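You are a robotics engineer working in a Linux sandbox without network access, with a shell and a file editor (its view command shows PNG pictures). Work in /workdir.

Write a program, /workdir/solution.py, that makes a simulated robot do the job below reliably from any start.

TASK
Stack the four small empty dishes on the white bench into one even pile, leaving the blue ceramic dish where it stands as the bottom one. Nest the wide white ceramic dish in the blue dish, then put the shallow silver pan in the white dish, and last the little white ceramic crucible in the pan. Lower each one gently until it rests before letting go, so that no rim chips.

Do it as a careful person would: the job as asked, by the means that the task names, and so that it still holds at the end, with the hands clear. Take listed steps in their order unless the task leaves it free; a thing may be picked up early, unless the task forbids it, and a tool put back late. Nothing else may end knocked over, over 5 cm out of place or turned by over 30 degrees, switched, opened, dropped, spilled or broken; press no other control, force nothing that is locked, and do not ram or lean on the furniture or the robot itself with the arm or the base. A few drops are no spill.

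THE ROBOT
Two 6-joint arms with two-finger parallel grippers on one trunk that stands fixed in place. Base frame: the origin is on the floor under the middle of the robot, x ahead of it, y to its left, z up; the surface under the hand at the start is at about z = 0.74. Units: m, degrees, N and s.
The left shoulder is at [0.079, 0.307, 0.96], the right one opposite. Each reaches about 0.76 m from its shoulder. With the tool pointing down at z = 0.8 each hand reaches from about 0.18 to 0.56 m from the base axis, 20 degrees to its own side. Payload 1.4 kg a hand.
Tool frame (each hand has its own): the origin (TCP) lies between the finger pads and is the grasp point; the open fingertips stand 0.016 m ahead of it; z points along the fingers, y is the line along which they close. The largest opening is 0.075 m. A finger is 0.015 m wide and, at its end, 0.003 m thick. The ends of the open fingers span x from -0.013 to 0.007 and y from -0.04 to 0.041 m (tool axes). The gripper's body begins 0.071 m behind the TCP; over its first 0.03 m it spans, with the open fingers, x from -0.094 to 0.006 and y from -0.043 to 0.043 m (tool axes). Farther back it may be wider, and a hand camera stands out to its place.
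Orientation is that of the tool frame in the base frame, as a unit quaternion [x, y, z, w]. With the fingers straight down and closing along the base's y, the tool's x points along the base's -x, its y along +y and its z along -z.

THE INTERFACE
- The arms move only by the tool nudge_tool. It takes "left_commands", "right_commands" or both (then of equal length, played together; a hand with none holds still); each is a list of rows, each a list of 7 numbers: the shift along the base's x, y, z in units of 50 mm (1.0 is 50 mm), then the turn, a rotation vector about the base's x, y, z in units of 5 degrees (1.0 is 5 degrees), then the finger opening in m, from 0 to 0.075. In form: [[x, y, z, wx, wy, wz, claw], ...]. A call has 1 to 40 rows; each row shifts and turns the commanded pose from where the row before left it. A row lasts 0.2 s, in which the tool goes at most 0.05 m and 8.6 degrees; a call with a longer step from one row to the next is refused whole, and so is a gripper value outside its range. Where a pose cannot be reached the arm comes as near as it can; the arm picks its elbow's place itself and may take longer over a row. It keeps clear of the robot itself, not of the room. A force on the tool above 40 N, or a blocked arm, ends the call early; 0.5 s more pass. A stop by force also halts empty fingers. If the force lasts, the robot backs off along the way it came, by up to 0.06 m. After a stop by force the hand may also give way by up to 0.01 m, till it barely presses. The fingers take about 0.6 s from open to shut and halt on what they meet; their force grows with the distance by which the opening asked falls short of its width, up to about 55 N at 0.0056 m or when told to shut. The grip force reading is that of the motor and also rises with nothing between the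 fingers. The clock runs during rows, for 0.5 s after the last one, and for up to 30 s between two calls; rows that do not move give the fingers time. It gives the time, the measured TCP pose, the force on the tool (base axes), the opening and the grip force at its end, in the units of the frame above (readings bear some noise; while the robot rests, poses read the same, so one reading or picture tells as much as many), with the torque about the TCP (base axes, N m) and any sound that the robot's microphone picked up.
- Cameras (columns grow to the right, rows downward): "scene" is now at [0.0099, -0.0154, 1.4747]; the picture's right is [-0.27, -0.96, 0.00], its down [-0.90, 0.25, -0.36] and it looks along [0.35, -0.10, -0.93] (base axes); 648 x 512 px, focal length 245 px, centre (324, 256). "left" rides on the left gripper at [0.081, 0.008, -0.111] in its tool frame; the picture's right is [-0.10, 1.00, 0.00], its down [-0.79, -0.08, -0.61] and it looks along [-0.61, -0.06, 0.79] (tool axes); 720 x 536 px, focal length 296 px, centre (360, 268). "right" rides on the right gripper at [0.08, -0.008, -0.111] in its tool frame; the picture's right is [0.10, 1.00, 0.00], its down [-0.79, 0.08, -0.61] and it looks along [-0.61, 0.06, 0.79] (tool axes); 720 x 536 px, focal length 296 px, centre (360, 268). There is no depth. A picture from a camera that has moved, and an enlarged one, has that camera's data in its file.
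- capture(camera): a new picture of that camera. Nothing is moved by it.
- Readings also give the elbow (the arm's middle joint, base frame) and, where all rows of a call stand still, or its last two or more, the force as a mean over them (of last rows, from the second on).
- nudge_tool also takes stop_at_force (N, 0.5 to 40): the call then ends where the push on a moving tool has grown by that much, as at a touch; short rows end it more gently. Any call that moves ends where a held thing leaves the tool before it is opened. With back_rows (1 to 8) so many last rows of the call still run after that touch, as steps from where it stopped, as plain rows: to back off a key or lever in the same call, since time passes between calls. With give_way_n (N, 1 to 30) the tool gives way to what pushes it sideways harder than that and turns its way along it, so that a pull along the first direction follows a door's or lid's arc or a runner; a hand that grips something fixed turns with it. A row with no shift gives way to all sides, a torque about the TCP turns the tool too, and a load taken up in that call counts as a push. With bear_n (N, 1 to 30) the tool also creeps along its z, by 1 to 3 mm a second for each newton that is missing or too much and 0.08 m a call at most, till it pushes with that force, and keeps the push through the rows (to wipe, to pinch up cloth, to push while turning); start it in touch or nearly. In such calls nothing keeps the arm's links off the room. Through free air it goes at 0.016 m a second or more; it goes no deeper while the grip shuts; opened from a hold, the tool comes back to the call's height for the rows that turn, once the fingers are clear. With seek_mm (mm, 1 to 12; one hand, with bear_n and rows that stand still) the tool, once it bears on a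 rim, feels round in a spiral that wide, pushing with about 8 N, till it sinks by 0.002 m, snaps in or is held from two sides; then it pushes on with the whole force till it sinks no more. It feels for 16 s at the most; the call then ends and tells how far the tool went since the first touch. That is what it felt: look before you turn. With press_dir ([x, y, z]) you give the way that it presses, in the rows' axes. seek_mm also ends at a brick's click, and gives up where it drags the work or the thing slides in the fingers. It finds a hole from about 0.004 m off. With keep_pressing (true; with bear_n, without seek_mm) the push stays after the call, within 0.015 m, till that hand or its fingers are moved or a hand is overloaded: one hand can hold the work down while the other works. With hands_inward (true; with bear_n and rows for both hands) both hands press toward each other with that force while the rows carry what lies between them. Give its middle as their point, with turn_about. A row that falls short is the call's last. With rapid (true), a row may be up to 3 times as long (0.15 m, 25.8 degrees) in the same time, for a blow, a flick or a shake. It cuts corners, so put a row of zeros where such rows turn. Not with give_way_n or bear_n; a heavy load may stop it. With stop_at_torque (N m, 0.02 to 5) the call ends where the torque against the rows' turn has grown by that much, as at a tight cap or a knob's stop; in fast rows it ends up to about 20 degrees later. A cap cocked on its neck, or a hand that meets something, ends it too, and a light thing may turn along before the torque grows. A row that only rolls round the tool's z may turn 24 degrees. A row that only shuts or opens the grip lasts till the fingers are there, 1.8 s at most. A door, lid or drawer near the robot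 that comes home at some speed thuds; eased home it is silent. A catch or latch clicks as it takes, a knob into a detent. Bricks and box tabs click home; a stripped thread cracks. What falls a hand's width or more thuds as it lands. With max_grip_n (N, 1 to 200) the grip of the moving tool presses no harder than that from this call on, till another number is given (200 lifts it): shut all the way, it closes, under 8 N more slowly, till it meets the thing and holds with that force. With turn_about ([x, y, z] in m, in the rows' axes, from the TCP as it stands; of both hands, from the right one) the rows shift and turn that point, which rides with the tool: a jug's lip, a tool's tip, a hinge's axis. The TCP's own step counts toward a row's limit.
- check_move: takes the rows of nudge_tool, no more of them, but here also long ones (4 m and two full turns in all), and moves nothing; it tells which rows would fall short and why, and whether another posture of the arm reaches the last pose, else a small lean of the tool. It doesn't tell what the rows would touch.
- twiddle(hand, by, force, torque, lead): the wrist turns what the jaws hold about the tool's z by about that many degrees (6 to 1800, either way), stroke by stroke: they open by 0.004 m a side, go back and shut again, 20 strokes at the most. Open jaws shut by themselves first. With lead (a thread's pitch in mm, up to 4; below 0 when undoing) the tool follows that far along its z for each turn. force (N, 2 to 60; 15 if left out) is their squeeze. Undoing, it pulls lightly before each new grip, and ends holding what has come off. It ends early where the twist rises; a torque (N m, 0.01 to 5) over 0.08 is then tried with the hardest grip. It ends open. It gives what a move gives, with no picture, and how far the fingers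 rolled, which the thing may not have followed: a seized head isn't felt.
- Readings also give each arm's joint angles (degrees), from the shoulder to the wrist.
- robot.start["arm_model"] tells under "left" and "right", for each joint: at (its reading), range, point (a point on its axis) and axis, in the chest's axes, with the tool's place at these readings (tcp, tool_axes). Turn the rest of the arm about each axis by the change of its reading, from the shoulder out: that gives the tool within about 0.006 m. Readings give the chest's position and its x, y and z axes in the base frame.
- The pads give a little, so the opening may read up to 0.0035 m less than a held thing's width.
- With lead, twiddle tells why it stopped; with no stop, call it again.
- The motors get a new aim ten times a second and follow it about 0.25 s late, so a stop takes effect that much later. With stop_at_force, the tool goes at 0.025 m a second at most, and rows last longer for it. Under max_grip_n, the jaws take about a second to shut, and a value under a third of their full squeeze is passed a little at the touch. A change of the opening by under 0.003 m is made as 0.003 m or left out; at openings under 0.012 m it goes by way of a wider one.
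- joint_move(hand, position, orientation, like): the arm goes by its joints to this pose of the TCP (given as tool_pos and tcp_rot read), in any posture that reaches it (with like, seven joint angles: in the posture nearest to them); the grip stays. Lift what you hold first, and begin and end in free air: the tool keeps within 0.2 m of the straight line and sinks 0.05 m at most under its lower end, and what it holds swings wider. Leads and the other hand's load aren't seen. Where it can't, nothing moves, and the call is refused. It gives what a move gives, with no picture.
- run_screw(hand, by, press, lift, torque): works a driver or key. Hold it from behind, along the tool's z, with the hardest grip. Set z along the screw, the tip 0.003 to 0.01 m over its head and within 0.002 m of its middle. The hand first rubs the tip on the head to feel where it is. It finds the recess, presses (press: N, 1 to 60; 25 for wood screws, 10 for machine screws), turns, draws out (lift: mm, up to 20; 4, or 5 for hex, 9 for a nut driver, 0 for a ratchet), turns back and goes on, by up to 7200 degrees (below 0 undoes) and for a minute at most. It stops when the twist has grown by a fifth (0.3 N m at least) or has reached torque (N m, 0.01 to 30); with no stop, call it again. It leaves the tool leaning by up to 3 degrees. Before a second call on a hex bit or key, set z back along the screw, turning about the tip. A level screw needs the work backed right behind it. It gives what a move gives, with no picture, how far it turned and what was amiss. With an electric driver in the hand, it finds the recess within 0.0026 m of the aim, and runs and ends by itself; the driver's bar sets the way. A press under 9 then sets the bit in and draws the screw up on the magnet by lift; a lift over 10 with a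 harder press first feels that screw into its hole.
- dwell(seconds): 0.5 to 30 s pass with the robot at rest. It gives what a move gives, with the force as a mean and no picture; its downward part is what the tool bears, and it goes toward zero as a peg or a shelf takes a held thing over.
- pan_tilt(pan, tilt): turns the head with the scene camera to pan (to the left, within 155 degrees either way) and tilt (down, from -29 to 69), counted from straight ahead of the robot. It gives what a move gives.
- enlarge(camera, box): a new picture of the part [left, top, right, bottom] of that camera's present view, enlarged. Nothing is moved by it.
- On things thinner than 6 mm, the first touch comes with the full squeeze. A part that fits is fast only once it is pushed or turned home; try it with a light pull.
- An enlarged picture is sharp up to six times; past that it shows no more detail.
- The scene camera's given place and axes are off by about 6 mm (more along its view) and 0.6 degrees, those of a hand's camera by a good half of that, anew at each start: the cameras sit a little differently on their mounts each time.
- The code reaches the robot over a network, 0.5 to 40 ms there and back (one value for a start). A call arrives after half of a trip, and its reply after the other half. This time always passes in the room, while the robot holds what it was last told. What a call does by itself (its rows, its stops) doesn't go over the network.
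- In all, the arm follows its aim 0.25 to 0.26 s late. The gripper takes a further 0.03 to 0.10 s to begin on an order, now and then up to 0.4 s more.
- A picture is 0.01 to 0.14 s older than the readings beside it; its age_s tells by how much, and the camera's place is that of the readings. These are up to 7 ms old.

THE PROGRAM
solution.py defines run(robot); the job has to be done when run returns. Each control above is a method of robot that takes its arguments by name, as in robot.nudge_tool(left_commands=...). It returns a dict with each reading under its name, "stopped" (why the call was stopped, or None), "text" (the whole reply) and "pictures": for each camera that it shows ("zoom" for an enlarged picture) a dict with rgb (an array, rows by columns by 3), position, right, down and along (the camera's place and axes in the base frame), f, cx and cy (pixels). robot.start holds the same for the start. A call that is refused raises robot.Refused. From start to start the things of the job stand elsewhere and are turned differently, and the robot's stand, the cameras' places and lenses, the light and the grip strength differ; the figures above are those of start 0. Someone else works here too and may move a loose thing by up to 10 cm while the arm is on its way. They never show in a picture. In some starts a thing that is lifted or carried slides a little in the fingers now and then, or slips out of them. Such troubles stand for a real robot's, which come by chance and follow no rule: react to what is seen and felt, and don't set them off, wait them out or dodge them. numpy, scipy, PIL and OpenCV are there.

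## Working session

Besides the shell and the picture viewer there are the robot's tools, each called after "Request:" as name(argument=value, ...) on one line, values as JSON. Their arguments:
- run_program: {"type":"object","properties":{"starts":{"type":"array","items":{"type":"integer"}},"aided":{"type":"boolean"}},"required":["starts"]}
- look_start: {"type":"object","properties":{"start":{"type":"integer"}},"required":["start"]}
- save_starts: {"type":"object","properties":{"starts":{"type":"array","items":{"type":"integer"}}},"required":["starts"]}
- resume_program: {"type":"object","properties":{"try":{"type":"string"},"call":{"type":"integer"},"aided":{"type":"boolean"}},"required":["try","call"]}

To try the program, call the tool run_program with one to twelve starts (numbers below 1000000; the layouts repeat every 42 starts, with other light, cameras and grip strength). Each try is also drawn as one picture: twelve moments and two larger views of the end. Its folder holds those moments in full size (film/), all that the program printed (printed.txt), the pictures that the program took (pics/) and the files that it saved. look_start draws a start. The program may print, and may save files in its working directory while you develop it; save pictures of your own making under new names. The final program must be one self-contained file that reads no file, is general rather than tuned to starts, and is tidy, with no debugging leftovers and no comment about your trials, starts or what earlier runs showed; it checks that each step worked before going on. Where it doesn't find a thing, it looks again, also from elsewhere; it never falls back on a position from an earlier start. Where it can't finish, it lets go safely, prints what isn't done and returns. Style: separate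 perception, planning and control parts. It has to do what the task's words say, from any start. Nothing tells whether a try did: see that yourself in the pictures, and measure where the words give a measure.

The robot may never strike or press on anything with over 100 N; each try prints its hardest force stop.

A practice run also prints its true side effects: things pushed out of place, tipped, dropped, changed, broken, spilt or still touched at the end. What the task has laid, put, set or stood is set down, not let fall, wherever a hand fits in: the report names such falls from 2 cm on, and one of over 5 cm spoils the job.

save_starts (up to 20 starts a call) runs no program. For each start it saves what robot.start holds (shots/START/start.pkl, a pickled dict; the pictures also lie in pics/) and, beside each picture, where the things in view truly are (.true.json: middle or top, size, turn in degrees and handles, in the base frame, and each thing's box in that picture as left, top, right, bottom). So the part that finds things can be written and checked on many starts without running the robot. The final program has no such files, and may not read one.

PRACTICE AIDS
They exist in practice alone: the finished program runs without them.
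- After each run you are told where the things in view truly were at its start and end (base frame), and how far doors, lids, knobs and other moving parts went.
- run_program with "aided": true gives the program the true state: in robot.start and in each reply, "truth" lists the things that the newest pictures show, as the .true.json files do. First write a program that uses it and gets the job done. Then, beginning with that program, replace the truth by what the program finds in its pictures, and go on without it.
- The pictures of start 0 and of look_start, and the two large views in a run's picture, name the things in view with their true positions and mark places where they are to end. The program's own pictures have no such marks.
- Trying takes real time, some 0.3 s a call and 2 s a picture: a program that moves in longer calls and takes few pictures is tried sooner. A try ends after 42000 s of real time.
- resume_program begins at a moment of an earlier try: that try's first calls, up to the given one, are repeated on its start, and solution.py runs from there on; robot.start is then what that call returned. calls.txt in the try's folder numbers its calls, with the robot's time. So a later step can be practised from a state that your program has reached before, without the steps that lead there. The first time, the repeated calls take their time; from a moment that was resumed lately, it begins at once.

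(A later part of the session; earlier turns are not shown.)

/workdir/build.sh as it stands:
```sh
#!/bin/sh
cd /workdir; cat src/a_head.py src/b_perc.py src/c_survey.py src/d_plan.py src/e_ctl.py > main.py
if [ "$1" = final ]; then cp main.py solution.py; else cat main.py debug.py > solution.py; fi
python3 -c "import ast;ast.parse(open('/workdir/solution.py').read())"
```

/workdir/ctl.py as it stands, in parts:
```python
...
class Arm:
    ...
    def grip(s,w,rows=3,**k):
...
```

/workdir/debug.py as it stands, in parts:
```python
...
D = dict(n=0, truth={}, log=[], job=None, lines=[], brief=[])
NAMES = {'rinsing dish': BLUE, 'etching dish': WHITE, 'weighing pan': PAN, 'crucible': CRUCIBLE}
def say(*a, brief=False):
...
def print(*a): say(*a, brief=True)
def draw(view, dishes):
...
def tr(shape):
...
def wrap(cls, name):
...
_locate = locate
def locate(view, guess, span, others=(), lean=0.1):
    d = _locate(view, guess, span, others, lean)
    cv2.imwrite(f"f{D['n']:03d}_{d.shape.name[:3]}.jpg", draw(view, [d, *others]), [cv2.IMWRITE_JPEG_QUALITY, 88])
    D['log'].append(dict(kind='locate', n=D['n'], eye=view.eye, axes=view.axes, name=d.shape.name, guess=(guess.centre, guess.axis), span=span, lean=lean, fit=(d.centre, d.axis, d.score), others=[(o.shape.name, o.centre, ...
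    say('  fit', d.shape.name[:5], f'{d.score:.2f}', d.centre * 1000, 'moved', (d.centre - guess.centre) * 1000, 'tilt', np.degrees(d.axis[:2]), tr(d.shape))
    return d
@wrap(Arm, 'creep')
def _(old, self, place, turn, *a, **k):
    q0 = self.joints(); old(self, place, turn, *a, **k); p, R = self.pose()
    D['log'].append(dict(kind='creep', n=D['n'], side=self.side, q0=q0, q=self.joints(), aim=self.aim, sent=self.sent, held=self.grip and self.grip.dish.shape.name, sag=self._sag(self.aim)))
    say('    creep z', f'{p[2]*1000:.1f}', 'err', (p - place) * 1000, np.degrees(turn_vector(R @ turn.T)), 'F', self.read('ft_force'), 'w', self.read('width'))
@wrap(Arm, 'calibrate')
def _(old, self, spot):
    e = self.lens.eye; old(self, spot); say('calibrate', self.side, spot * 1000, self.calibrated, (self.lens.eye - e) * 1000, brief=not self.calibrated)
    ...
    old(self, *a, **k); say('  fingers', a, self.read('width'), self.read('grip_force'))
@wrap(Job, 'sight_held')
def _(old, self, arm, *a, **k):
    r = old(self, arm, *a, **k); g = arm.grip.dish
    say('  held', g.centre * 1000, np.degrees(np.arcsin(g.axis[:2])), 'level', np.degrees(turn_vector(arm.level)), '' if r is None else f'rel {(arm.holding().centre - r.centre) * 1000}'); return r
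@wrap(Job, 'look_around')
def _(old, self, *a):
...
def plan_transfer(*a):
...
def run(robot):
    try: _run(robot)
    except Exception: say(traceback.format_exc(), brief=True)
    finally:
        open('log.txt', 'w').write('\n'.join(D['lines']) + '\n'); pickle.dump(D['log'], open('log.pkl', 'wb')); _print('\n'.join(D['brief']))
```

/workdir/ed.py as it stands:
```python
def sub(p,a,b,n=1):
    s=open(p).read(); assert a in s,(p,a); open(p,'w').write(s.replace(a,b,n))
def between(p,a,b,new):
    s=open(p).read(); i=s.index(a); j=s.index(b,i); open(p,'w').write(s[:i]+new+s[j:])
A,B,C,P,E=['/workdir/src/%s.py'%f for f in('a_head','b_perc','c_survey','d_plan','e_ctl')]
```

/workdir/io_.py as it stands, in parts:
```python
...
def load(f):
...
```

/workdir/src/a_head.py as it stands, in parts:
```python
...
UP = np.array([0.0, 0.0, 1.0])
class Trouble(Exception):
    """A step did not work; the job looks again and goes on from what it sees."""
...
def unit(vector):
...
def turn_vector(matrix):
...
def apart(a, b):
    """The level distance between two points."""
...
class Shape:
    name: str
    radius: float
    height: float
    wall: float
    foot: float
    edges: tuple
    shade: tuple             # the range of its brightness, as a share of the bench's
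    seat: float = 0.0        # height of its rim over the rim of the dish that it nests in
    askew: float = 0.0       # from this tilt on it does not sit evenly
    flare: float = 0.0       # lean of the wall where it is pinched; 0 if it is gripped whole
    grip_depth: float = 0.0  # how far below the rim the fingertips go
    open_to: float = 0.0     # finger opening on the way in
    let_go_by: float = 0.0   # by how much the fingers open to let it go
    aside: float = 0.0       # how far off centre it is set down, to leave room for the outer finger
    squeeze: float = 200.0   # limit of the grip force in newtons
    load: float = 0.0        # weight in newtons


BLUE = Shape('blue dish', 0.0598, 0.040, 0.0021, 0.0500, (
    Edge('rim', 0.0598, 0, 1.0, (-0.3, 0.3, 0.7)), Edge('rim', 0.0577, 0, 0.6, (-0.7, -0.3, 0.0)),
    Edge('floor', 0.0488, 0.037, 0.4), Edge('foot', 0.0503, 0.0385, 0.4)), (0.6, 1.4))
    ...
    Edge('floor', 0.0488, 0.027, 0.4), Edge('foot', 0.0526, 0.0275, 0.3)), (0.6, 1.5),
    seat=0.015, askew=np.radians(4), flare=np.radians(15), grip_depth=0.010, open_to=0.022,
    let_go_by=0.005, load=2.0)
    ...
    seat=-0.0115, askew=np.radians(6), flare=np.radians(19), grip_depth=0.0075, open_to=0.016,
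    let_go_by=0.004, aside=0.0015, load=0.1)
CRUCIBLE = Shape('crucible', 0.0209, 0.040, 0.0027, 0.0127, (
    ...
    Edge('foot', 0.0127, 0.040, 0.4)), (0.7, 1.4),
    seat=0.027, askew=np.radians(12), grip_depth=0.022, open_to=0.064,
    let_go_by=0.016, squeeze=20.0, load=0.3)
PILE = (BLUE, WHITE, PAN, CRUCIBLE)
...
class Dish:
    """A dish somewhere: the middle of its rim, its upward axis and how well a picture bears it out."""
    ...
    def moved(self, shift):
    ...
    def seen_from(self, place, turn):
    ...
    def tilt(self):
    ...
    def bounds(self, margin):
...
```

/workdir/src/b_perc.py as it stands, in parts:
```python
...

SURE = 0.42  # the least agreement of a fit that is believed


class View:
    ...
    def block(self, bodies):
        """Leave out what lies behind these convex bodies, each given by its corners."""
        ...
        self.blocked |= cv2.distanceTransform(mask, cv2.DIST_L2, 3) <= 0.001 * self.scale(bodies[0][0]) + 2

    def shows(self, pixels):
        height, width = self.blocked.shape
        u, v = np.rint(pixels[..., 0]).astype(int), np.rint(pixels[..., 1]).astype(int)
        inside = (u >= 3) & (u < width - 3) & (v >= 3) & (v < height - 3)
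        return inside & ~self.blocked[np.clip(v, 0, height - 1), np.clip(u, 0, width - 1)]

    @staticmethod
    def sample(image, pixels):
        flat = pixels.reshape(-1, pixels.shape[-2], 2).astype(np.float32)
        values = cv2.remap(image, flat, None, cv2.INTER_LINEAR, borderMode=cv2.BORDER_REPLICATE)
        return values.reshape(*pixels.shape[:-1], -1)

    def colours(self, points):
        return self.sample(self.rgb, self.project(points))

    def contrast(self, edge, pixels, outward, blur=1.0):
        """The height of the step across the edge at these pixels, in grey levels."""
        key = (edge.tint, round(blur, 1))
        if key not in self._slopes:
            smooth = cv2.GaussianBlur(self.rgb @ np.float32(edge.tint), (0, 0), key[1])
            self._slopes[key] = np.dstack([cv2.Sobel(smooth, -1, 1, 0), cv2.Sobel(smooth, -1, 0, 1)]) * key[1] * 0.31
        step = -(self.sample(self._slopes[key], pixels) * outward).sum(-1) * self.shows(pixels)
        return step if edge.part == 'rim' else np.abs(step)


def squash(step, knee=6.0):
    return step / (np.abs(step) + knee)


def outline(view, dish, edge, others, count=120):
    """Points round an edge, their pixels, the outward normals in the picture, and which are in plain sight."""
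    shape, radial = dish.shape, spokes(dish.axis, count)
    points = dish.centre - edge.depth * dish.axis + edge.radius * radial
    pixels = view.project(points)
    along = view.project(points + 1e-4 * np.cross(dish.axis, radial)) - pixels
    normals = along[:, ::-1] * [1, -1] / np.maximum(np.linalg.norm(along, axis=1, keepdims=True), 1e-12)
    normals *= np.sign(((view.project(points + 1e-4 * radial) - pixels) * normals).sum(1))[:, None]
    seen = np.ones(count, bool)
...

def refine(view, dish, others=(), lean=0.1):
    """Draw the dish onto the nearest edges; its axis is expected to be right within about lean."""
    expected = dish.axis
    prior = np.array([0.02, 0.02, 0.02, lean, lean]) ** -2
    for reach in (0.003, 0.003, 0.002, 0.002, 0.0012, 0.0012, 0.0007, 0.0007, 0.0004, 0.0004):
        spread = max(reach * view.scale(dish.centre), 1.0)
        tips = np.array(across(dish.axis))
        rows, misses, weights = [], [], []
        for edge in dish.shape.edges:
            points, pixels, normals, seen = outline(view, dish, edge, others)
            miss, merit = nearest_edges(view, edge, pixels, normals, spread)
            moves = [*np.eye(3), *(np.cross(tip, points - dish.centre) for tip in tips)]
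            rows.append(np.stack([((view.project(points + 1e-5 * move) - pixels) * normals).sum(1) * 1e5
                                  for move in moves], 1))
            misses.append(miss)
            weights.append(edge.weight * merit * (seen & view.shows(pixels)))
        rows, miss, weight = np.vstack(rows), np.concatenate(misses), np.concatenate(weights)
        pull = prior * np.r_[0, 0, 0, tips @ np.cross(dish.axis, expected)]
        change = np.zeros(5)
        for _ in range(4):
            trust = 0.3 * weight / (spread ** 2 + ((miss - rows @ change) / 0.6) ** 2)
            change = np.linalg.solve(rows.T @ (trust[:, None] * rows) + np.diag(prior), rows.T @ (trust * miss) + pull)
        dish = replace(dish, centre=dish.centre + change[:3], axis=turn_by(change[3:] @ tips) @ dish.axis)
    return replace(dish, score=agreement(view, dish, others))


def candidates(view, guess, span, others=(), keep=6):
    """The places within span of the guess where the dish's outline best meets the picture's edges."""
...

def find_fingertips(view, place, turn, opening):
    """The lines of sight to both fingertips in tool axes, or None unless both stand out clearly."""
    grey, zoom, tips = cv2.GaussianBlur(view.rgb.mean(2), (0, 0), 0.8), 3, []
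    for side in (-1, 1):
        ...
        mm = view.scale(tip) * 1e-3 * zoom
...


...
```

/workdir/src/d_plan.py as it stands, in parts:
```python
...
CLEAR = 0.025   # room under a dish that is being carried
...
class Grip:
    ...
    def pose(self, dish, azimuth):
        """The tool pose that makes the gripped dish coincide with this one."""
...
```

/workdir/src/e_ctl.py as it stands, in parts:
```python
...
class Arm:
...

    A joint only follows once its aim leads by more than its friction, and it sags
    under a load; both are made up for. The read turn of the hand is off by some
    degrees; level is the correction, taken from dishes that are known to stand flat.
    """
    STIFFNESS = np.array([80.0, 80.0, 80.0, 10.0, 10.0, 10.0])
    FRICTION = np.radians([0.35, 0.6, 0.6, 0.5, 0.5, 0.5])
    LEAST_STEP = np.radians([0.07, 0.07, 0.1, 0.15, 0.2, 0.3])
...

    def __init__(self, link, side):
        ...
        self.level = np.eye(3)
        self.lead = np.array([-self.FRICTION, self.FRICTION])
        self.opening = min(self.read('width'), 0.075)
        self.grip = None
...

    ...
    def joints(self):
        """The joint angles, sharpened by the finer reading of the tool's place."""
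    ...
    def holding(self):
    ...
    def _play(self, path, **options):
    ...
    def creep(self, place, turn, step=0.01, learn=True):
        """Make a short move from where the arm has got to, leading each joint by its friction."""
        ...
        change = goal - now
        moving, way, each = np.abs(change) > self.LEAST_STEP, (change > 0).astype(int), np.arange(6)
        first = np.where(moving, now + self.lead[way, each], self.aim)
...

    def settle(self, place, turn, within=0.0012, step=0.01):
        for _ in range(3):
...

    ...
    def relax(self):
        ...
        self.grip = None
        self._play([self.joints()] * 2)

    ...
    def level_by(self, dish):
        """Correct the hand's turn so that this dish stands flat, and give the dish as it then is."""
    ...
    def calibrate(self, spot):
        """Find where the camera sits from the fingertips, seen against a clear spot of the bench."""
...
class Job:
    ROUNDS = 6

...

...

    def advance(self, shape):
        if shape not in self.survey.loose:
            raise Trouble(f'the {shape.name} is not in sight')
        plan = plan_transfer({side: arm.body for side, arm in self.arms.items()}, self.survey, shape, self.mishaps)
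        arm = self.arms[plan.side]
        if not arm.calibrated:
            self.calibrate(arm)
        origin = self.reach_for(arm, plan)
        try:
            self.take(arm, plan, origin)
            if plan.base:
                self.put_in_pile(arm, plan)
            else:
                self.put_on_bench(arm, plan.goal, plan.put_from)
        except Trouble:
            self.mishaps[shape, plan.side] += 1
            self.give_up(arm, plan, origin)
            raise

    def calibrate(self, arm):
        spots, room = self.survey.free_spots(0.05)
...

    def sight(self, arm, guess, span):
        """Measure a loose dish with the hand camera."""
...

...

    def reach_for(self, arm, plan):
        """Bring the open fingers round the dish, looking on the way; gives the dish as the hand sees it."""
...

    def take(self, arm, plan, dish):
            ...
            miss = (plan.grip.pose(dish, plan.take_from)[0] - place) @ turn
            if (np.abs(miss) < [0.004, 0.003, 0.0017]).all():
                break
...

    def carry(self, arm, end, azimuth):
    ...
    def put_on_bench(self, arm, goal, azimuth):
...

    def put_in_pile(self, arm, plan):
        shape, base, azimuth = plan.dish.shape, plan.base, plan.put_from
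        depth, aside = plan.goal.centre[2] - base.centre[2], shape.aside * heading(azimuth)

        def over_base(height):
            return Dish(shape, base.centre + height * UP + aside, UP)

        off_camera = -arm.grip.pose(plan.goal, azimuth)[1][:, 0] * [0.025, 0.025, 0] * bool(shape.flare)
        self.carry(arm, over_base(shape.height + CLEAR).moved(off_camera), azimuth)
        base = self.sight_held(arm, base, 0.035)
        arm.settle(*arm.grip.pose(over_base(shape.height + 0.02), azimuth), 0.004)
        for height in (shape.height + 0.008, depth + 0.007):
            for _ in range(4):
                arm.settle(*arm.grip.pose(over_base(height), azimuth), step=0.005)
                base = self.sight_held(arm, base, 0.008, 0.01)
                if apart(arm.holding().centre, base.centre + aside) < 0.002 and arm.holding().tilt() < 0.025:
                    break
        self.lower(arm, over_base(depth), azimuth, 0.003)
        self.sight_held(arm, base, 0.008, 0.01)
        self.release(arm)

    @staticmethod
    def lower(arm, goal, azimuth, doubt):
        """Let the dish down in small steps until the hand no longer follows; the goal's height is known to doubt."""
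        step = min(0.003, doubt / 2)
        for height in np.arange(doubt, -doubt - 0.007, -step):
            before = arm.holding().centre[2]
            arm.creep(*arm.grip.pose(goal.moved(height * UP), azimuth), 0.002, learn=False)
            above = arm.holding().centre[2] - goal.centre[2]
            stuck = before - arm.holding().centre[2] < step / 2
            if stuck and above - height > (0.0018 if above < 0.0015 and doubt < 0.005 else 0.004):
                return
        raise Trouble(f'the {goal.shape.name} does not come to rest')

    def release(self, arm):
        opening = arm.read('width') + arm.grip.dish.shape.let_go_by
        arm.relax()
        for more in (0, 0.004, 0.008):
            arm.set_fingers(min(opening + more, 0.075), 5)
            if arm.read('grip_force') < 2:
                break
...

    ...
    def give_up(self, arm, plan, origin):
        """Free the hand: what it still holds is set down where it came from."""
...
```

```bash
cd /workdir && cat > t12.py <<'EOF'
import pickle,sys,glob,numpy as np
np.set_printoptions(precision=2,suppress=True,linewidth=200,formatter={'float':lambda x:f'{x:5.2f}'})
FR=np.array([.2,.72,.38,.33,.24,.25])
L=[e for e in pickle.load(open(f'runs/{sys.argv[1]}/log.pkl','rb')) if e.get('kind')=='creep']
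for e in L:
    if not int(sys.argv[2])<=e['n']<=int(sys.argv[3]): continue
    mv=np.degrees(e['q']-e['q0']); ld=np.degrees(e['aim']-e['q'])
    print(e['n'],e['side'][0],(e['held'] or '-')[:3].ljust(3),'q',np.degrees(e['q'])[1:4].round(0),'mv',mv[1:4],'lead',ld[1:4],'res',np.where(abs(mv)>.1,ld-np.sign(mv)*FR,np.nan)[1:4])
EOF
python3 t12.py 012_start21 190 310
```

```text
192 r -   q [56.00 65.00 51.00] mv [ 6.22 -1.51 -2.52] lead [ 0.89 -0.87  0.05] res [ 0.17 -0.49  0.38]
193 r -   q [57.00 62.00 51.00] mv [ 0.98 -2.61  0.20] lead [ 0.22  0.42 -0.41] res [-0.50  0.80 -0.74]
194 r -   q [56.00 64.00 50.00] mv [-0.15  1.25 -0.78] lead [-1.36  0.32 -0.04] res [-0.64 -0.06  0.29]
196 r -   q [59.00 63.00 48.00] mv [ 2.79 -0.11 -2.50] lead [ 0.49  0.09 -0.79] res [-0.23  0.47 -0.46]
197 r -   q [60.00 63.00 47.00] mv [ 0.55 -0.73 -0.71] lead [ 0.21  0.47 -0.82] res [-0.51  0.85 -0.49]
198 r -   q [60.00 63.00 46.00] mv [-0.12  0.02 -0.52] lead [-1.51  0.67 -0.30] res [-0.79   nan  0.03]
201 r whi q [57.00 62.00 49.00] mv [-2.34 -1.34  3.28] lead [-1.03 -0.36  0.80] res [-0.31  0.02  0.47]
205 r whi q [23.00 113.00 29.00] mv [-0.67  1.58 -2.63] lead [-1.13  0.33  0.44] res [-0.41 -0.05  0.77]
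206 r whi q [24.00 114.00 27.00] mv [ 1.20  0.81 -1.29] lead [ 0.34  0.27  0.46] res [-0.38 -0.11  0.79]
207 r whi q [25.00 114.00 27.00] mv [ 0.18 -0.03 -0.02] lead [ 0.31  0.30  0.48] res [-0.41   nan   nan]
209 r whi q [26.00 115.00 24.00] mv [ 1.82  1.28 -3.12] lead [ 0.38  0.47  0.13] res [-0.34  0.09  0.46]
210 r whi q [27.00 115.00 24.00] mv [ 0.32  0.01 -0.10] lead [ 0.14  0.65 -0.10] res [-0.58   nan   nan]
212 r whi q [27.00 115.00 24.00] mv [ 0.25  0.03 -0.26] lead [ 0.10  0.93 -0.51] res [-0.62   nan -0.18]
213 r whi q [27.00 115.00 24.00] mv [ 0.19  0.05 -0.34] lead [ 0.11  0.99 -0.48] res [-0.61   nan -0.15]
214 r whi q [27.00 115.00 23.00] mv [ 0.20  0.03 -0.18] lead [ 0.12  1.06 -0.61] res [-0.60   nan -0.28]
215 r whi q [27.00 115.00 23.00] mv [ 0.21  0.14 -0.38] lead [ 0.13  1.02 -0.54] res [-0.59  0.64 -0.21]
216 r whi q [28.00 116.00 23.00] mv [ 0.21  0.15 -0.34] lead [ 0.13  0.97 -0.51] res [-0.59  0.59 -0.18]
217 r whi q [28.00 116.00 23.00] mv [ 0.02  0.03 -0.09] lead [ 0.32  1.03 -0.73] res [  nan   nan   nan]
221 r -   q [22.00 115.00 30.00] mv [-5.72 -0.67  6.93] lead [-1.22 -0.23  0.37] res [-0.50  0.15  0.04]
231 r -   q [25.00 127.00 11.00] mv [ 7.27  2.75 -9.58] lead [-0.18  1.03 -0.43] res [-0.90  0.65 -0.10]
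233 r -   q [30.00 125.00  7.00] mv [ 4.98 -1.43 -4.21] lead [ 0.06  0.07 -0.53] res [-0.66  0.45 -0.20]
234 r -   q [30.00 126.00  7.00] mv [ 0.39  0.30 -0.27] lead [-0.09  1.16 -0.25] res [-0.81  0.78  0.08]
237 r pan q [26.00 125.00 13.00] mv [-4.40 -1.03  6.38] lead [-1.13 -0.03  0.17] res [-0.41  0.35 -0.16]
241 r pan q [24.00 113.00 26.00] mv [-0.03  1.13 -0.87] lead [-0.43  0.94 -0.48] res [  nan  0.56 -0.15]
242 r pan q [26.00 114.00 23.00] mv [ 1.51  0.93 -2.62] lead [-0.07  0.79 -0.37] res [-0.79  0.41 -0.04]
244 r pan q [29.00 117.00 17.00] mv [ 3.38  2.49 -6.20] lead [ 0.05  0.62 -0.52] res [-0.67  0.24 -0.19]
245 r pan q [29.00 117.00 16.00] mv [ 0.01  0.06 -0.53] lead [ 0.16 -0.25  0.01] res [  nan   nan  0.34]
247 r pan q [29.00 115.00 19.00] mv [-0.08 -1.28  2.40] lead [-1.12 -0.39  0.54] res [  nan -0.01  0.21]
249 r pan q [30.00 115.00 18.00] mv [ 0.87 -0.71 -0.70] lead [-0.11  0.32 -0.26] res [-0.83  0.70  0.07]
250 r pan q [30.00 116.00 18.00] mv [ 0.06  1.00 -0.49] lead [-0.17  0.45  0.23] res [  nan  0.07  0.56]
251 r pan q [30.00 116.00 18.00] mv [ 0.05  0.03  0.00] lead [ 0.22  0.42  0.22] res [  nan   nan   nan]
252 r pan q [30.00 116.00 17.00] mv [ 0.14 -0.06 -0.32] lead [ 0.30  0.48 -0.36] res [-0.42   nan -0.03]
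253 r pan q [30.00 116.00 17.00] mv [ 0.03  0.06 -0.26] lead [ 0.50  0.41 -0.10] res [  nan   nan  0.23]
257 r -   q [24.00 116.00 23.00] mv [-6.09  0.32  6.11] lead [-1.39  0.87  0.36] res [-0.67  0.49  0.03]
267 r -   q [61.00 57.00 23.00] mv [-2.07 13.64 -11.67] lead [-1.62  0.73 -0.00] res [-0.90  0.35  0.33]
268 r -   q [61.00 57.00 23.00] mv [-0.65  0.36 -0.05] lead [-1.48  0.47  1.11] res [-0.76  0.09   nan]
270 r -   q [60.00 59.00 22.00] mv [-1.13  1.93 -1.06] lead [-1.79  0.89  0.10] res [-1.07  0.51  0.43]
272 r -   q [69.00 48.00 24.00] mv [ 9.39 -11.81  1.90] lead [ 0.18  0.11  0.80] res [-0.54  0.49  0.47]
273 r -   q [69.00 48.00 24.00] mv [-0.04  0.51 -0.57] lead [ 0.34  0.67  0.50] res [  nan  0.29  0.83]
274 r -   q [70.00 47.00 24.00] mv [ 0.46 -0.59  0.78] lead [ 0.03  0.52  0.39] res [-0.69  0.90  0.06]
276 r -   q [72.00 42.00 28.00] mv [ 2.57 -5.74  4.06] lead [ 0.44 -0.22  0.98] res [-0.28  0.16  0.65]
277 r -   q [73.00 40.00 30.00] mv [ 1.15 -2.09  1.19] lead [-0.29  1.11  0.39] res [-1.01  1.49  0.06]
278 r -   q [73.00 40.00 30.00] mv [-0.26  0.23  0.27] lead [-2.18  1.60 -0.22] res [-1.46  1.22 -0.55]
280 r -   q [72.00 42.00 29.00] mv [-1.16  2.09 -1.04] lead [-1.91  1.41 -0.29] res [-1.19  1.03  0.04]
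281 r -   q [72.00 42.00 29.00] mv [ 0.03 -0.00 -0.02] lead [-1.94  1.41 -0.45] res [  nan   nan   nan]
282 r -   q [71.00 43.00 28.00] mv [-0.60  1.23 -0.96] lead [-1.34  0.18  0.35] res [-0.62 -0.20  0.68]
285 r cru q [69.00 42.00 32.00] mv [-1.65 -1.50  3.93] lead [-1.63  0.11  0.72] res [-0.91  0.49  0.39]
289 r cru q [20.00 118.00  7.00] mv [ 1.97 -2.38  1.19] lead [-0.07 -0.41  1.17] res [-0.79 -0.03  0.84]
290 r cru q [21.00 120.00  4.00] mv [ 1.52  1.91 -2.70] lead [ 0.16  0.07  0.87] res [-0.56 -0.31  1.20]
291 r cru q [22.00 118.00  5.00] mv [ 0.27 -1.37  0.93] lead [ 0.11 -0.36  0.75] res [-0.61  0.02  0.42]
292 r cru q [22.00 118.00  5.00] mv [ 0.01  0.03 -0.08] lead [ 0.10 -0.39  0.55] res [  nan   nan   nan]
294 r cru q [26.00 120.00 -1.00] mv [ 3.90  1.42 -5.45] lead [-0.10  0.43  0.48] res [-0.82  0.05  0.81]
295 r cru q [25.00 120.00 -0.00] mv [-0.11 -0.04  0.04] lead [-1.72  0.83  0.43] res [-1.00   nan   nan]
296 r cru q [25.00 120.00 -1.00] mv [-0.22  0.59 -0.20] lead [-1.60  0.64  0.64] res [-0.88  0.26  0.97]
298 r cru q [26.00 120.00 -1.00] mv [ 0.56 -0.08 -0.60] lead [ 0.20 -0.47  0.43] res [-0.52   nan  0.76]
299 r cru q [26.00 120.00 -2.00] mv [ 0.42 -0.15 -0.32] lead [ 0.01 -0.31  0.43] res [-0.71  0.07  0.76]
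300 r cru q [26.00 121.00 -3.00] mv [ 0.05  0.47 -1.13] lead [ 0.20  0.38  1.24] res [  nan -0.00  1.57]
301 r cru q [26.00 120.00 -3.00] mv [ 0.24 -0.34  0.03] lead [ 0.19 -0.18  1.16] res [-0.53  0.20   nan]
302 r cru q [26.00 121.00 -3.00] mv [ 0.02  0.33 -0.69] lead [ 0.39  0.57  1.84] res [  nan  0.19  2.17]
306 r -   q [19.00 124.00 -0.00] mv [-7.69  3.40  4.20] lead [-1.27  0.35  1.41] res [-0.55 -0.03  1.08]
```

```bash
cd /workdir && cat > e1.py <<'EOF'
from ed import *
sub(A,"    aside: float = 0.0       # how far off centre it is set down, to leave room for the outer finger\n","")
sub(A,"let_go_by=0.004, aside=0.0015, load=0.1)","let_go_by=0.004, load=0.1)")
sub(A,"seat=0.027,","seat=0.0285,")
sub(A,"seat=0.015, askew","seat=0.014, askew")
sub(B,"SURE = 0.42  # the least agreement of a fit that is believed\n","SURE = 0.42    # the least agreement of a fit that is believed\nLIKELY = 0.32  # the same for a fit that lies close to where the dish was just seen\n")
sub(B,'''def refine(view, dish, others=(), lean=0.1):
    """Draw the dish onto the nearest edges; its axis is expected to be right within about lean."""
    expected = dish.axis
    prior = np.array([0.02, 0.02, 0.02, lean, lean]) ** -2
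''','''def refine(view, dish, others=(), lean=0.1, drift=(0.02, 0.02, 0.02)):
    """Draw the dish onto the nearest edges; its axis and place are expected to be right within lean and drift."""
    expected = dish
    prior = np.array([*drift, lean, lean]) ** -2
''')
sub(B,"pull = prior * np.r_[0, 0, 0, tips @ np.cross(dish.axis, expected)]","pull = prior * np.r_[expected.centre - dish.centre, tips @ np.cross(dish.axis, expected.axis)]")
between(B,"def locate(","def find_fingertips",'''def locate(view, guess, span, others=(), lean=0.1):
    """The best fit of a dish within about span of the guess; the others may hide parts of it."""
    fits = [refine(view, start, others, lean) for start in (guess, *candidates(view, guess, span, others))]
    return max(fits, key=lambda dish: dish.score - 0.04 * (np.linalg.norm(dish.centre - guess.centre) / span) ** 2)


def follow(view, dish):
    """The fit of a standing dish that was measured a moment ago, of which only a short arc may show."""
    fit = refine(view, dish, lean=0.01, drift=(0.0015, 0.0015, 0.0003))
    return fit if fit.score > SURE else dish


''')
sub(E,"    FRICTION = np.radians([0.35, 0.6, 0.6, 0.5, 0.5, 0.5])","    FRICTION = np.radians([0.2, 0.72, 0.36, 0.3, 0.24, 0.25])")
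sub(E,"        self.lead = np.array([-self.FRICTION, self.FRICTION])\n","        self.offset = np.zeros(6)\n")
sub(E,'''    A joint only follows once its aim leads by more than its friction, and it sags
    under a load; both are made up for. The read turn of the hand is off by some
    degrees; level is the correction, taken from dishes that are known to stand flat.
''','''    A joint only follows once its aim leads by more than its friction, it rests a
    little off its aim, and it sags under a load; all three are made up for. The read
    turn of the hand is off by some degrees; level is the correction, taken from
    dishes that are known to stand flat.
''')
between(E,"        moving, way, each =","    def settle(",'''        moving = np.abs(change) > self.LEAST_STEP
        first = np.where(moving, now + self.offset + np.sign(change) * self.FRICTION, self.aim)
        count = int(max(np.linalg.norm(place - self.pose()[0]) / step, np.abs(change).max() / 0.06)) + 1
        self._play([first + moving * change * share for share in np.linspace(0, 1, count + 1)])
        if learn:
            self.offset = np.clip(self.offset + 0.5 * moving * (goal - self.joints()), -0.04, 0.04)

''')
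sub(E,"self._play([self.joints()] * 2)","self._play([self.joints() + self.offset] * 2)")
between(E,"    def advance(","    def calibrate(self, arm)",'''    def advance(self, shape):
        if shape not in self.survey.loose:
            raise Trouble(f'the {shape.name} is not in sight')
        plan = plan_transfer({side: arm.body for side, arm in self.arms.items()}, self.survey, shape, self.mishaps)
        arm = self.arms[plan.side]
        if not arm.calibrated:
            self.calibrate(arm)
        origin = self.reach_for(arm, plan)
        try:
            self.take(arm, plan, origin)
            if plan.base:
                self.put_in_pile(arm, plan)
            else:
                self.put_on_bench(arm, plan.goal, plan.put_from)
        except Trouble:
            self.mishaps[shape, plan.side] += 1
            self.give_up(arm, plan, origin)
            raise

''')
between(E,"    def sight(self","    def reach_for(",'''    @staticmethod
    def sight(arm, guess, span):
        """Measure a loose dish with the hand camera."""
        view = arm.view(np.r_[guess.bounds(span), [arm.pose()[0]]])
        dish = locate(view, guess, span)
        if dish.score < (LIKELY if np.linalg.norm(dish.centre - guess.centre) < 0.008 else SURE):
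            raise Trouble(f'the {guess.shape.name} is not where it was')
        return arm.level_by(dish) if guess.tilt() < 0.01 else dish

    @staticmethod
    def sight_held(arm, around=()):
        """Measure how the dish sits in the fingers; gives the picture, which also shows the points around."""
        place, turn = arm.pose()
        view = arm.view(np.array([*arm.holding().bounds(0.015), place, *around]))
        held = locate(view, arm.holding(), 0.01, lean=0.2)
        if held.score < LIKELY:
            raise Trouble(f'the {held.shape.name} is not in the fingers')
        arm.grip = replace(arm.grip, dish=held.seen_from(place, turn))
        view.block([held.bounds(0)])
        return view

    def find_base(self, arm, guess):
        base = locate(self.sight_held(arm, guess.bounds(0.035)), guess, 0.035)
        if base.score < SURE:
            raise Trouble('the pile is not where it was')
        return arm.level_by(base)

    def follow_base(self, arm, base):
        return arm.level_by(follow(self.sight_held(arm, base.bounds(0.008)), base))

''')
sub(E,"[0.004, 0.003, 0.0017]","[0.004, 0.003, 0.2 * dish.shape.grip_depth]")
between(E,"    def put_in_pile(","    def release(",'''    def put_in_pile(self, arm, plan):
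        """Centre the dish over the pile by sight, let it down till it rests there, and let go."""
        shape, base, azimuth = plan.dish.shape, plan.base, plan.put_from
        depth = plan.goal.centre[2] - base.centre[2]

        def over_base(height):
            return Dish(shape, base.centre + height * UP, UP)

        off_camera = -arm.grip.pose(plan.goal, azimuth)[1][:, 0] * [0.025, 0.025, 0] * bool(shape.flare)
        self.carry(arm, over_base(shape.height + CLEAR).moved(off_camera), azimuth)
        base = self.find_base(arm, base)
        arm.settle(*arm.grip.pose(over_base(shape.height + 0.02), azimuth), 0.004)
        for height in (shape.height + 0.008, depth + 0.007):
            for _ in range(4):
                arm.settle(*arm.grip.pose(over_base(height), azimuth), step=0.005)
                base = self.follow_base(arm, base)
                if apart(arm.holding().centre, base.centre) < 0.002 and arm.holding().tilt() < 0.025:
                    break
        allowance = np.zeros(3)
        for tolerance in (0.0028, 0.0035, 0.005, 0.008):
            self.lower(arm, over_base(depth).moved(allowance), azimuth, 0.003)
            base = self.follow_base(arm, base)
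            miss = arm.holding().centre - over_base(depth).centre
            if np.hypot(*miss[:2]) < tolerance and miss[2] < tolerance and arm.holding().tilt() < shape.askew:
                self.release(arm)
                return
            allowance -= 0.5 * miss * [1, 1, 0]
            arm.creep(arm.pose()[0] + 0.006 * UP, arm.pose()[1], 0.003, learn=False)
            arm.settle(*arm.grip.pose(over_base(depth + 0.007).moved(allowance), azimuth), step=0.003)
            base = self.follow_base(arm, base)
        raise Trouble(f'the {shape.name} does not sit evenly')

    @staticmethod
    def lower(arm, goal, azimuth, doubt):
        """Let the dish down in small steps until the hand no longer follows; the goal's height is known to doubt.

        A soft arm that bears on something slides outward, so the steps below the goal go inward as well.
        """
        step, outward = min(0.003, doubt / 2), unit((goal.centre - arm.body.pivots[0]) * [1, 1, 0])
        for height in np.arange(doubt, -doubt - 0.007, -step):
            before = arm.holding().centre[2]
            shift = height * UP + 0.8 * np.clip(height, -0.003, 0) * outward
            arm.creep(*arm.grip.pose(goal.moved(shift), azimuth), 0.002, learn=False)
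            above = arm.holding().centre[2] - goal.centre[2]
            stuck = before - arm.holding().centre[2] < step / 2
            if stuck and above - height > (0.002 if above < 0.002 and doubt < 0.005 else 0.004):
                return
        raise Trouble(f'the {goal.shape.name} does not come to rest')

''')
sub(E,"ROUNDS = 6","ROUNDS = 8")
sub('debug.py','''@wrap(Job, 'sight_held')
def _(old, self, arm, *a, **k):
    r = old(self, arm, *a, **k); g = arm.grip.dish
    say('  held', g.centre * 1000, np.degrees(np.arcsin(g.axis[:2])), 'level', np.degrees(turn_vector(arm.level)), '' if r is None else f'rel {(arm.holding().centre - r.centre) * 1000}'); return r
''','''def true_of(shape):
    t = next((D['truth'].get(n) for n, s in NAMES.items() if s is shape), None)
    return t and (np.array(t['centre']) + [0, 0, shape.height / 2]) * 1000
def _rel(old, self, arm, *a, **k):
    r = old(self, arm, *a, **k); g = arm.grip.dish; rel = (arm.holding().centre - r.centre) * 1000
    T = true_of(g.shape) - true_of(r.shape) if D['truth'] else None
    D['log'].append(dict(kind='rel', n=D['n'], name=g.shape.name, rel=rel, true=T))
    say('  held', g.centre * 1000, np.degrees(np.arcsin(g.axis[:2])), 'level', np.degrees(turn_vector(arm.level)), f'rel {rel} true {T}'); return r
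wrap(Job, 'find_base')(_rel); wrap(Job, 'follow_base')(_rel)
_follow = follow
def follow(view, guess):
    d = _follow(view, guess)
    cv2.imwrite(f"f{D['n']:03d}_{d.shape.name[:3]}.jpg", draw(view, [d]), [cv2.IMWRITE_JPEG_QUALITY, 88])
    say('  follow', d.shape.name[:5], 'KEPT' if d is guess else f'{d.score:.2f}', 'moved', (d.centre - guess.centre) * 1000); return d
@wrap(Job, 'release')
def _(old, self, arm):
    say('RELEASE', arm.grip.dish.shape.name, tr(arm.grip.dish.shape)); old(self, arm)
''')
sub('debug.py',"    finally:\n","""    finally:
        if D['truth']: say('END off', *(np.round((true_of(s) - true_of(BLUE))).astype(int) for s in PILE[1:]), brief=True)
""")
EOF
python3 e1.py && ./build.sh && echo ok
```

```text
ok
```

Request:
run_program(starts=[21,3,4,6], aided=true)

```text
start 21: the program ran to its end; ended at 158 s after 132 calls; force stops 0; side effects: none; picture: runs/014_start21/film.png
truly, at the start (base frame, m): etching dish middle [0.494, 0.019, 0.755], turned 123.0 degrees; rinsing dish middle [0.469, -0.165, 0.76], turned -33.0 degrees; weighing pan middle [0.472, -0.324, 0.748], turned 133.0 degrees; crucible middle [0.473, 0.18, 0.76], turned -20.0 degrees; lower grip lever middle [0.592, -0.281, 0.872], turned to 0.0 degrees (shut 0.0, open 55.0); sanding disc middle [0.635, 0.395, 0.965], turned to 0.0 degrees (shut 0.0, open 360.0); upper left grip jaw middle [0.638, -0.364, 0.995], slid to 0.0 (shut 0.0, open 0.003); upper right grip jaw middle [0.638, -0.395, 0.995], slid to 0.0 (shut 0.0, open 0.003); upper grip lever middle [0.592, -0.478, 0.922], turned to 0.0 degrees (shut 0.0, open 55.0); crosshead middle [0.642, -0.385, 1.219], slid to -0.0 (shut 0.0, open 0.28); belt tension lever middle [0.692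, 0.205, 0.944], turned to -0.0 degrees (shut 0.0, open 40.0)
truly, at the end (base frame, m): etching dish middle [0.469, -0.166, 0.779], turned 124.0 degrees; rinsing dish middle [0.469, -0.166, 0.76], turned -32.0 degrees; weighing pan middle [0.475, -0.165, 0.775], turned 155.0 degrees; crucible middle [0.473, -0.165, 0.792], turned -57.0 degrees; upper grip lever middle [0.592, -0.478, 0.922], turned to 0.0 degrees (shut 0.0, open 55.0); sanding disc middle [0.635, 0.395, 0.965], turned to 0.0 degrees (shut 0.0, open 360.0); upper right grip jaw middle [0.638, -0.395, 0.995], slid to 0.0 (shut 0.0, open 0.003); lower grip lever middle [0.592, -0.281, 0.872], turned to 0.0 degrees (shut 0.0, open 55.0); upper left grip jaw middle [0.638, -0.364, 0.995], slid to 0.0 (shut 0.0, open 0.003)
truly, parts that move: lower grip lever turns from 0 (shut) to 55 (open) degrees: 0 at the start, 0 to 0 on the way, 0 at the end; sanding disc turns from 0 (shut) to 360 (open) degrees: 0 at the start, 0 to 0 on the way, 0 at the end; upper left grip jaw slides from 0 (shut) to 3 (open) mm: 0 at the start, 0 to 0 on the way, 0 at the end; upper right grip jaw slides from 0 (shut) to 3 (open) mm: 0 at the start, 0 to 0 on the way, 0 at the end; upper grip lever turns from 0 (shut) to 55 (open) degrees: 0 at the start, 0 to 0 on the way, 0 at the end; crosshead slides from 0 (shut) to 280 (open) mm: -0 at the start, -0 to -0 on the way, -0 at the end; belt tension lever turns from 0 (shut) to 40 (open) degrees: -0 at the start, -0 to -0 on the way, -0 at the end; lower right grip jaw slides from 0 (shut) to 3 (open) mm: 0 at the start, 0 to 0 on the way, 0 at the end
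132 The four dishes are in one even pile.
132 END off [ 0  0 14] [6 1 2] [ 4  1 32]

start 3: the program ran to its end; ended at 271 s after 213 calls; force stops 0; side effects: none; picture: runs/014_start3/film.png
truly, at the start (base frame, m): etching dish middle [0.498, 0.138, 0.755], turned -49.0 degrees; rinsing dish middle [0.585, -0.04, 0.76], turned -7.0 degrees; weighing pan middle [0.522, -0.184, 0.748], turned -100.0 degrees; crucible middle [0.456, 0.33, 0.76], turned -155.0 degrees; lower grip lever middle [0.692, -0.281, 0.872], turned to 0.0 degrees (shut 0.0, open 55.0)
truly, at the end (base frame, m): etching dish middle [0.582, -0.043, 0.782], turned -72.0 degrees; rinsing dish middle [0.582, -0.043, 0.76], turned -7.0 degrees; weighing pan middle [0.589, -0.039, 0.779], turned -97.0 degrees; crucible middle [0.585, -0.042, 0.795], turned -157.0 degrees
truly, parts that move: lower grip lever turns from 0 (shut) to 55 (open) degrees: 0 at the start, 0 to 0 on the way, 0 at the end; lower left grip jaw slides from 0 (shut) to 3 (open) mm: 0 at the start, 0 to 0 on the way, 0 at the end; lower right grip jaw slides from 0 (shut) to 3 (open) mm: 0 at the start, 0 to 0 on the way, 0 at the end; upper grip lever turns from 0 (shut) to 55 (open) degrees: 0 at the start, 0 to 0 on the way, 0 at the end; upper left grip jaw slides from 0 (shut) to 3 (open) mm: 0 at the start, 0 to 0 on the way, 0 at the end; upper right grip jaw slides from 0 (shut) to 3 (open) mm: 0 at the start, 0 to 0 on the way, 0 at the end; belt tension lever turns from 0 (shut) to 40 (open) degrees: -0 at the start, -0 to -0 on the way, -0 at the end; sanding disc turns from 0 (shut) to 360 (open) degrees: 0 at the start, 0 to 0 on the way, 0 at the end
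109 PLAN crucible left 1.00 [-26.   0.] [0. 0.] RELAY [500.  64. 780.]
173 Looking again: the crucible is not in the fingers.
213 The four dishes are in one even pile.
213 END off [ 0  0 17] [7 4 6] [ 3  1 35]

start 4: the program ran to its end; ended at 326 s after 278 calls; force stops 0; side effects: none; picture: runs/014_start4/film.png
truly, at the start (base frame, m): etching dish middle [0.494, -0.036, 0.755], turned -64.0 degrees; rinsing dish middle [0.58, -0.218, 0.76], turned -174.0 degrees; weighing pan middle [0.524, -0.5, 0.748], turned -172.0 degrees; crucible middle [0.435, 0.142, 0.76], turned 148.0 degrees; upper grip lever middle [0.642, -0.378, 0.922], turned to 0.0 degrees (shut 0.0, open 55.0); upper right grip jaw middle [0.688, -0.295, 0.995], slid to 0.0 (shut 0.0, open 0.003); upper left grip jaw middle [0.688, -0.264, 0.995], slid to 0.0 (shut 0.0, open 0.003); lower grip lever middle [0.642, -0.181, 0.872], turned to 0.0 degrees (shut 0.0, open 55.0); lower right grip jaw middle [0.688, -0.295, 0.859], slid to 0.0 (shut 0.0, open 0.003); lower left grip jaw middle [0.688, -0.264, 0.859], slid to 0.0 (shut 0.0, open 0.003); sanding disc middle [0.685, 0.495, 0.965], turned to 0.0 degrees (shut 0.0, open 360.0); test speed dial middle [0.558, -0.706, 0.852], turned to 120.0 degrees (shut 0.0, open 240.0); belt tension lever middle [0.742, 0.305, 0.944], turned to -0.0 degrees (shut 0.0, open 40.0); crosshead middle [0.692, -0.285, 1.219], slid to -0.0 (shut 0.0, open 0.28)
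truly, at the end (base frame, m): etching dish middle [0.571, -0.217, 0.78], turned -65.0 degrees; rinsing dish middle [0.571, -0.217, 0.76], turned -173.0 degrees; weighing pan middle [0.521, -0.499, 0.748], turned -172.0 degrees; crucible middle [0.435, 0.142, 0.76], turned 148.0 degrees; crosshead down button middle [0.562, -0.693, 0.998], slid to -0.0 (shut 0.0, open 0.004); crosshead up button middle [0.562, -0.693, 1.04], slid to -0.0 (shut 0.0, open 0.004); tensile test button middle [0.562, -0.693, 0.945], slid to -0.0 (shut 0.0, open 0.004); upper grip lever middle [0.642, -0.378, 0.922], turned to 0.0 degrees (shut 0.0, open 55.0)
truly, parts that move: upper grip lever turns from 0 (shut) to 55 (open) degrees: 0 at the start, 0 to 0 on the way, 0 at the end; upper right grip jaw slides from 0 (shut) to 3 (open) mm: 0 at the start, 0 to 0 on the way, 0 at the end; upper left grip jaw slides from 0 (shut) to 3 (open) mm: 0 at the start, 0 to 0 on the way, 0 at the end; lower grip lever turns from 0 (shut) to 55 (open) degrees: 0 at the start, 0 to 0 on the way, 0 at the end; lower right grip jaw slides from 0 (shut) to 3 (open) mm: 0 at the start, 0 to 0 on the way, 0 at the end; lower left grip jaw slides from 0 (shut) to 3 (open) mm: 0 at the start, 0 to 0 on the way, 0 at the end; sanding disc turns from 0 (shut) to 360 (open) degrees: 0 at the start, 0 to 0 on the way, 0 at the end; test speed dial turns from 0 (shut) to 240 (open) degrees: 120 at the start, 120 to 120 on the way, 120 at the end
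 92 Looking again: the fingers do not get round the pan.
122 Looking again: the fingers do not get round the pan.
152 Looking again: the fingers do not get round the pan.
182 Looking again: the fingers do not get round the pan.
212 Looking again: the fingers do not get round the pan.
242 Looking again: the fingers do not get round the pan.
272 Looking again: the fingers do not get round the pan.
278 Not done, not in the pile: pan, crucible.
278 END off [ 0  0 15] [ -50 -282  -25] [-136  359    0]

start 6: the program ran to its end; ended at 237 s after 195 calls; force stops 0; side effects: none; picture: runs/014_start6/film.png
truly, at the start (base frame, m): etching dish middle [0.464, 0.025, 0.755], turned 86.0 degrees; rinsing dish middle [0.486, -0.178, 0.76], turned -61.0 degrees; weighing pan middle [0.367, -0.367, 0.748], turned 164.0 degrees; crucible middle [0.519, 0.158, 0.76], turned 118.0 degrees; upper grip lever middle [0.592, -0.378, 0.922], turned to 0.0 degrees (shut 0.0, open 55.0); lower grip lever middle [0.592, -0.181, 0.872], turned to 0.0 degrees (shut 0.0, open 55.0); sanding disc middle [0.635, 0.495, 0.965], turned to 0.0 degrees (shut 0.0, open 360.0); upper left grip jaw middle [0.638, -0.264, 0.995], slid to 0.0 (shut 0.0, open 0.003); upper right grip jaw middle [0.638, -0.295, 0.995], slid to 0.0 (shut 0.0, open 0.003); lower left grip jaw middle [0.638, -0.264, 0.859], slid to 0.0 (shut 0.0, open 0.003); lower right grip jaw middle [0.638, -0.295, 0.859], slid to 0.0 (shut 0.0, open 0.003); belt tension lever middle [0.692, 0.305, 0.944], turned to -0.0 degrees (shut 0.0, open 40.0); crosshead middle [0.642, -0.285, 1.219], slid to -0.0 (shut 0.0, open 0.28)
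truly, at the end (base frame, m): etching dish middle [0.487, -0.179, 0.78], turned 88.0 degrees; rinsing dish middle [0.487, -0.179, 0.76], turned -62.0 degrees; weighing pan middle [0.494, -0.176, 0.776], turned -179.0 degrees; crucible middle [0.487, -0.178, 0.793], turned 112.0 degrees; upper grip lever middle [0.592, -0.378, 0.922], turned to 0.0 degrees (shut 0.0, open 55.0); crosshead down button middle [0.512, -0.693, 0.998], slid to -0.0 (shut 0.0, open 0.004); crosshead up button middle [0.512, -0.693, 1.04], slid to -0.0 (shut 0.0, open 0.004); tensile test button middle [0.512, -0.693, 0.945], slid to -0.0 (shut 0.0, open 0.004); test speed dial middle [0.508, -0.706, 0.852], turned to 120.0 degrees (shut 0.0, open 240.0); sanding disc middle [0.635, 0.495, 0.965], turned to 0.0 degrees (shut 0.0, open 360.0)
truly, parts that move: upper grip lever turns from 0 (shut) to 55 (open) degrees: 0 at the start, 0 to 0 on the way, 0 at the end; lower grip lever turns from 0 (shut) to 55 (open) degrees: 0 at the start, 0 to 0 on the way, 0 at the end; sanding disc turns from 0 (shut) to 360 (open) degrees: 0 at the start, 0 to 0 on the way, 0 at the end; upper left grip jaw slides from 0 (shut) to 3 (open) mm: 0 at the start, 0 to 0 on the way, 0 at the end; upper right grip jaw slides from 0 (shut) to 3 (open) mm: 0 at the start, 0 to 0 on the way, 0 at the end; lower left grip jaw slides from 0 (shut) to 3 (open) mm: 0 at the start, 0 to 0 on the way, 0 at the end; lower right grip jaw slides from 0 (shut) to 3 (open) mm: 0 at the start, 0 to 0 on the way, 0 at the end; belt tension lever turns from 0 (shut) to 40 (open) degrees: -0 at the start, -0 to -0 on the way, -0 at the end
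 94 PLAN crucible left 1.00 [-26.   0.] [0. 0.] RELAY [404.  -8. 780.]
195 The four dishes are in one even pile.
195 END off [ 0  0 15] [7 3 3] [ 0  1 33]
```

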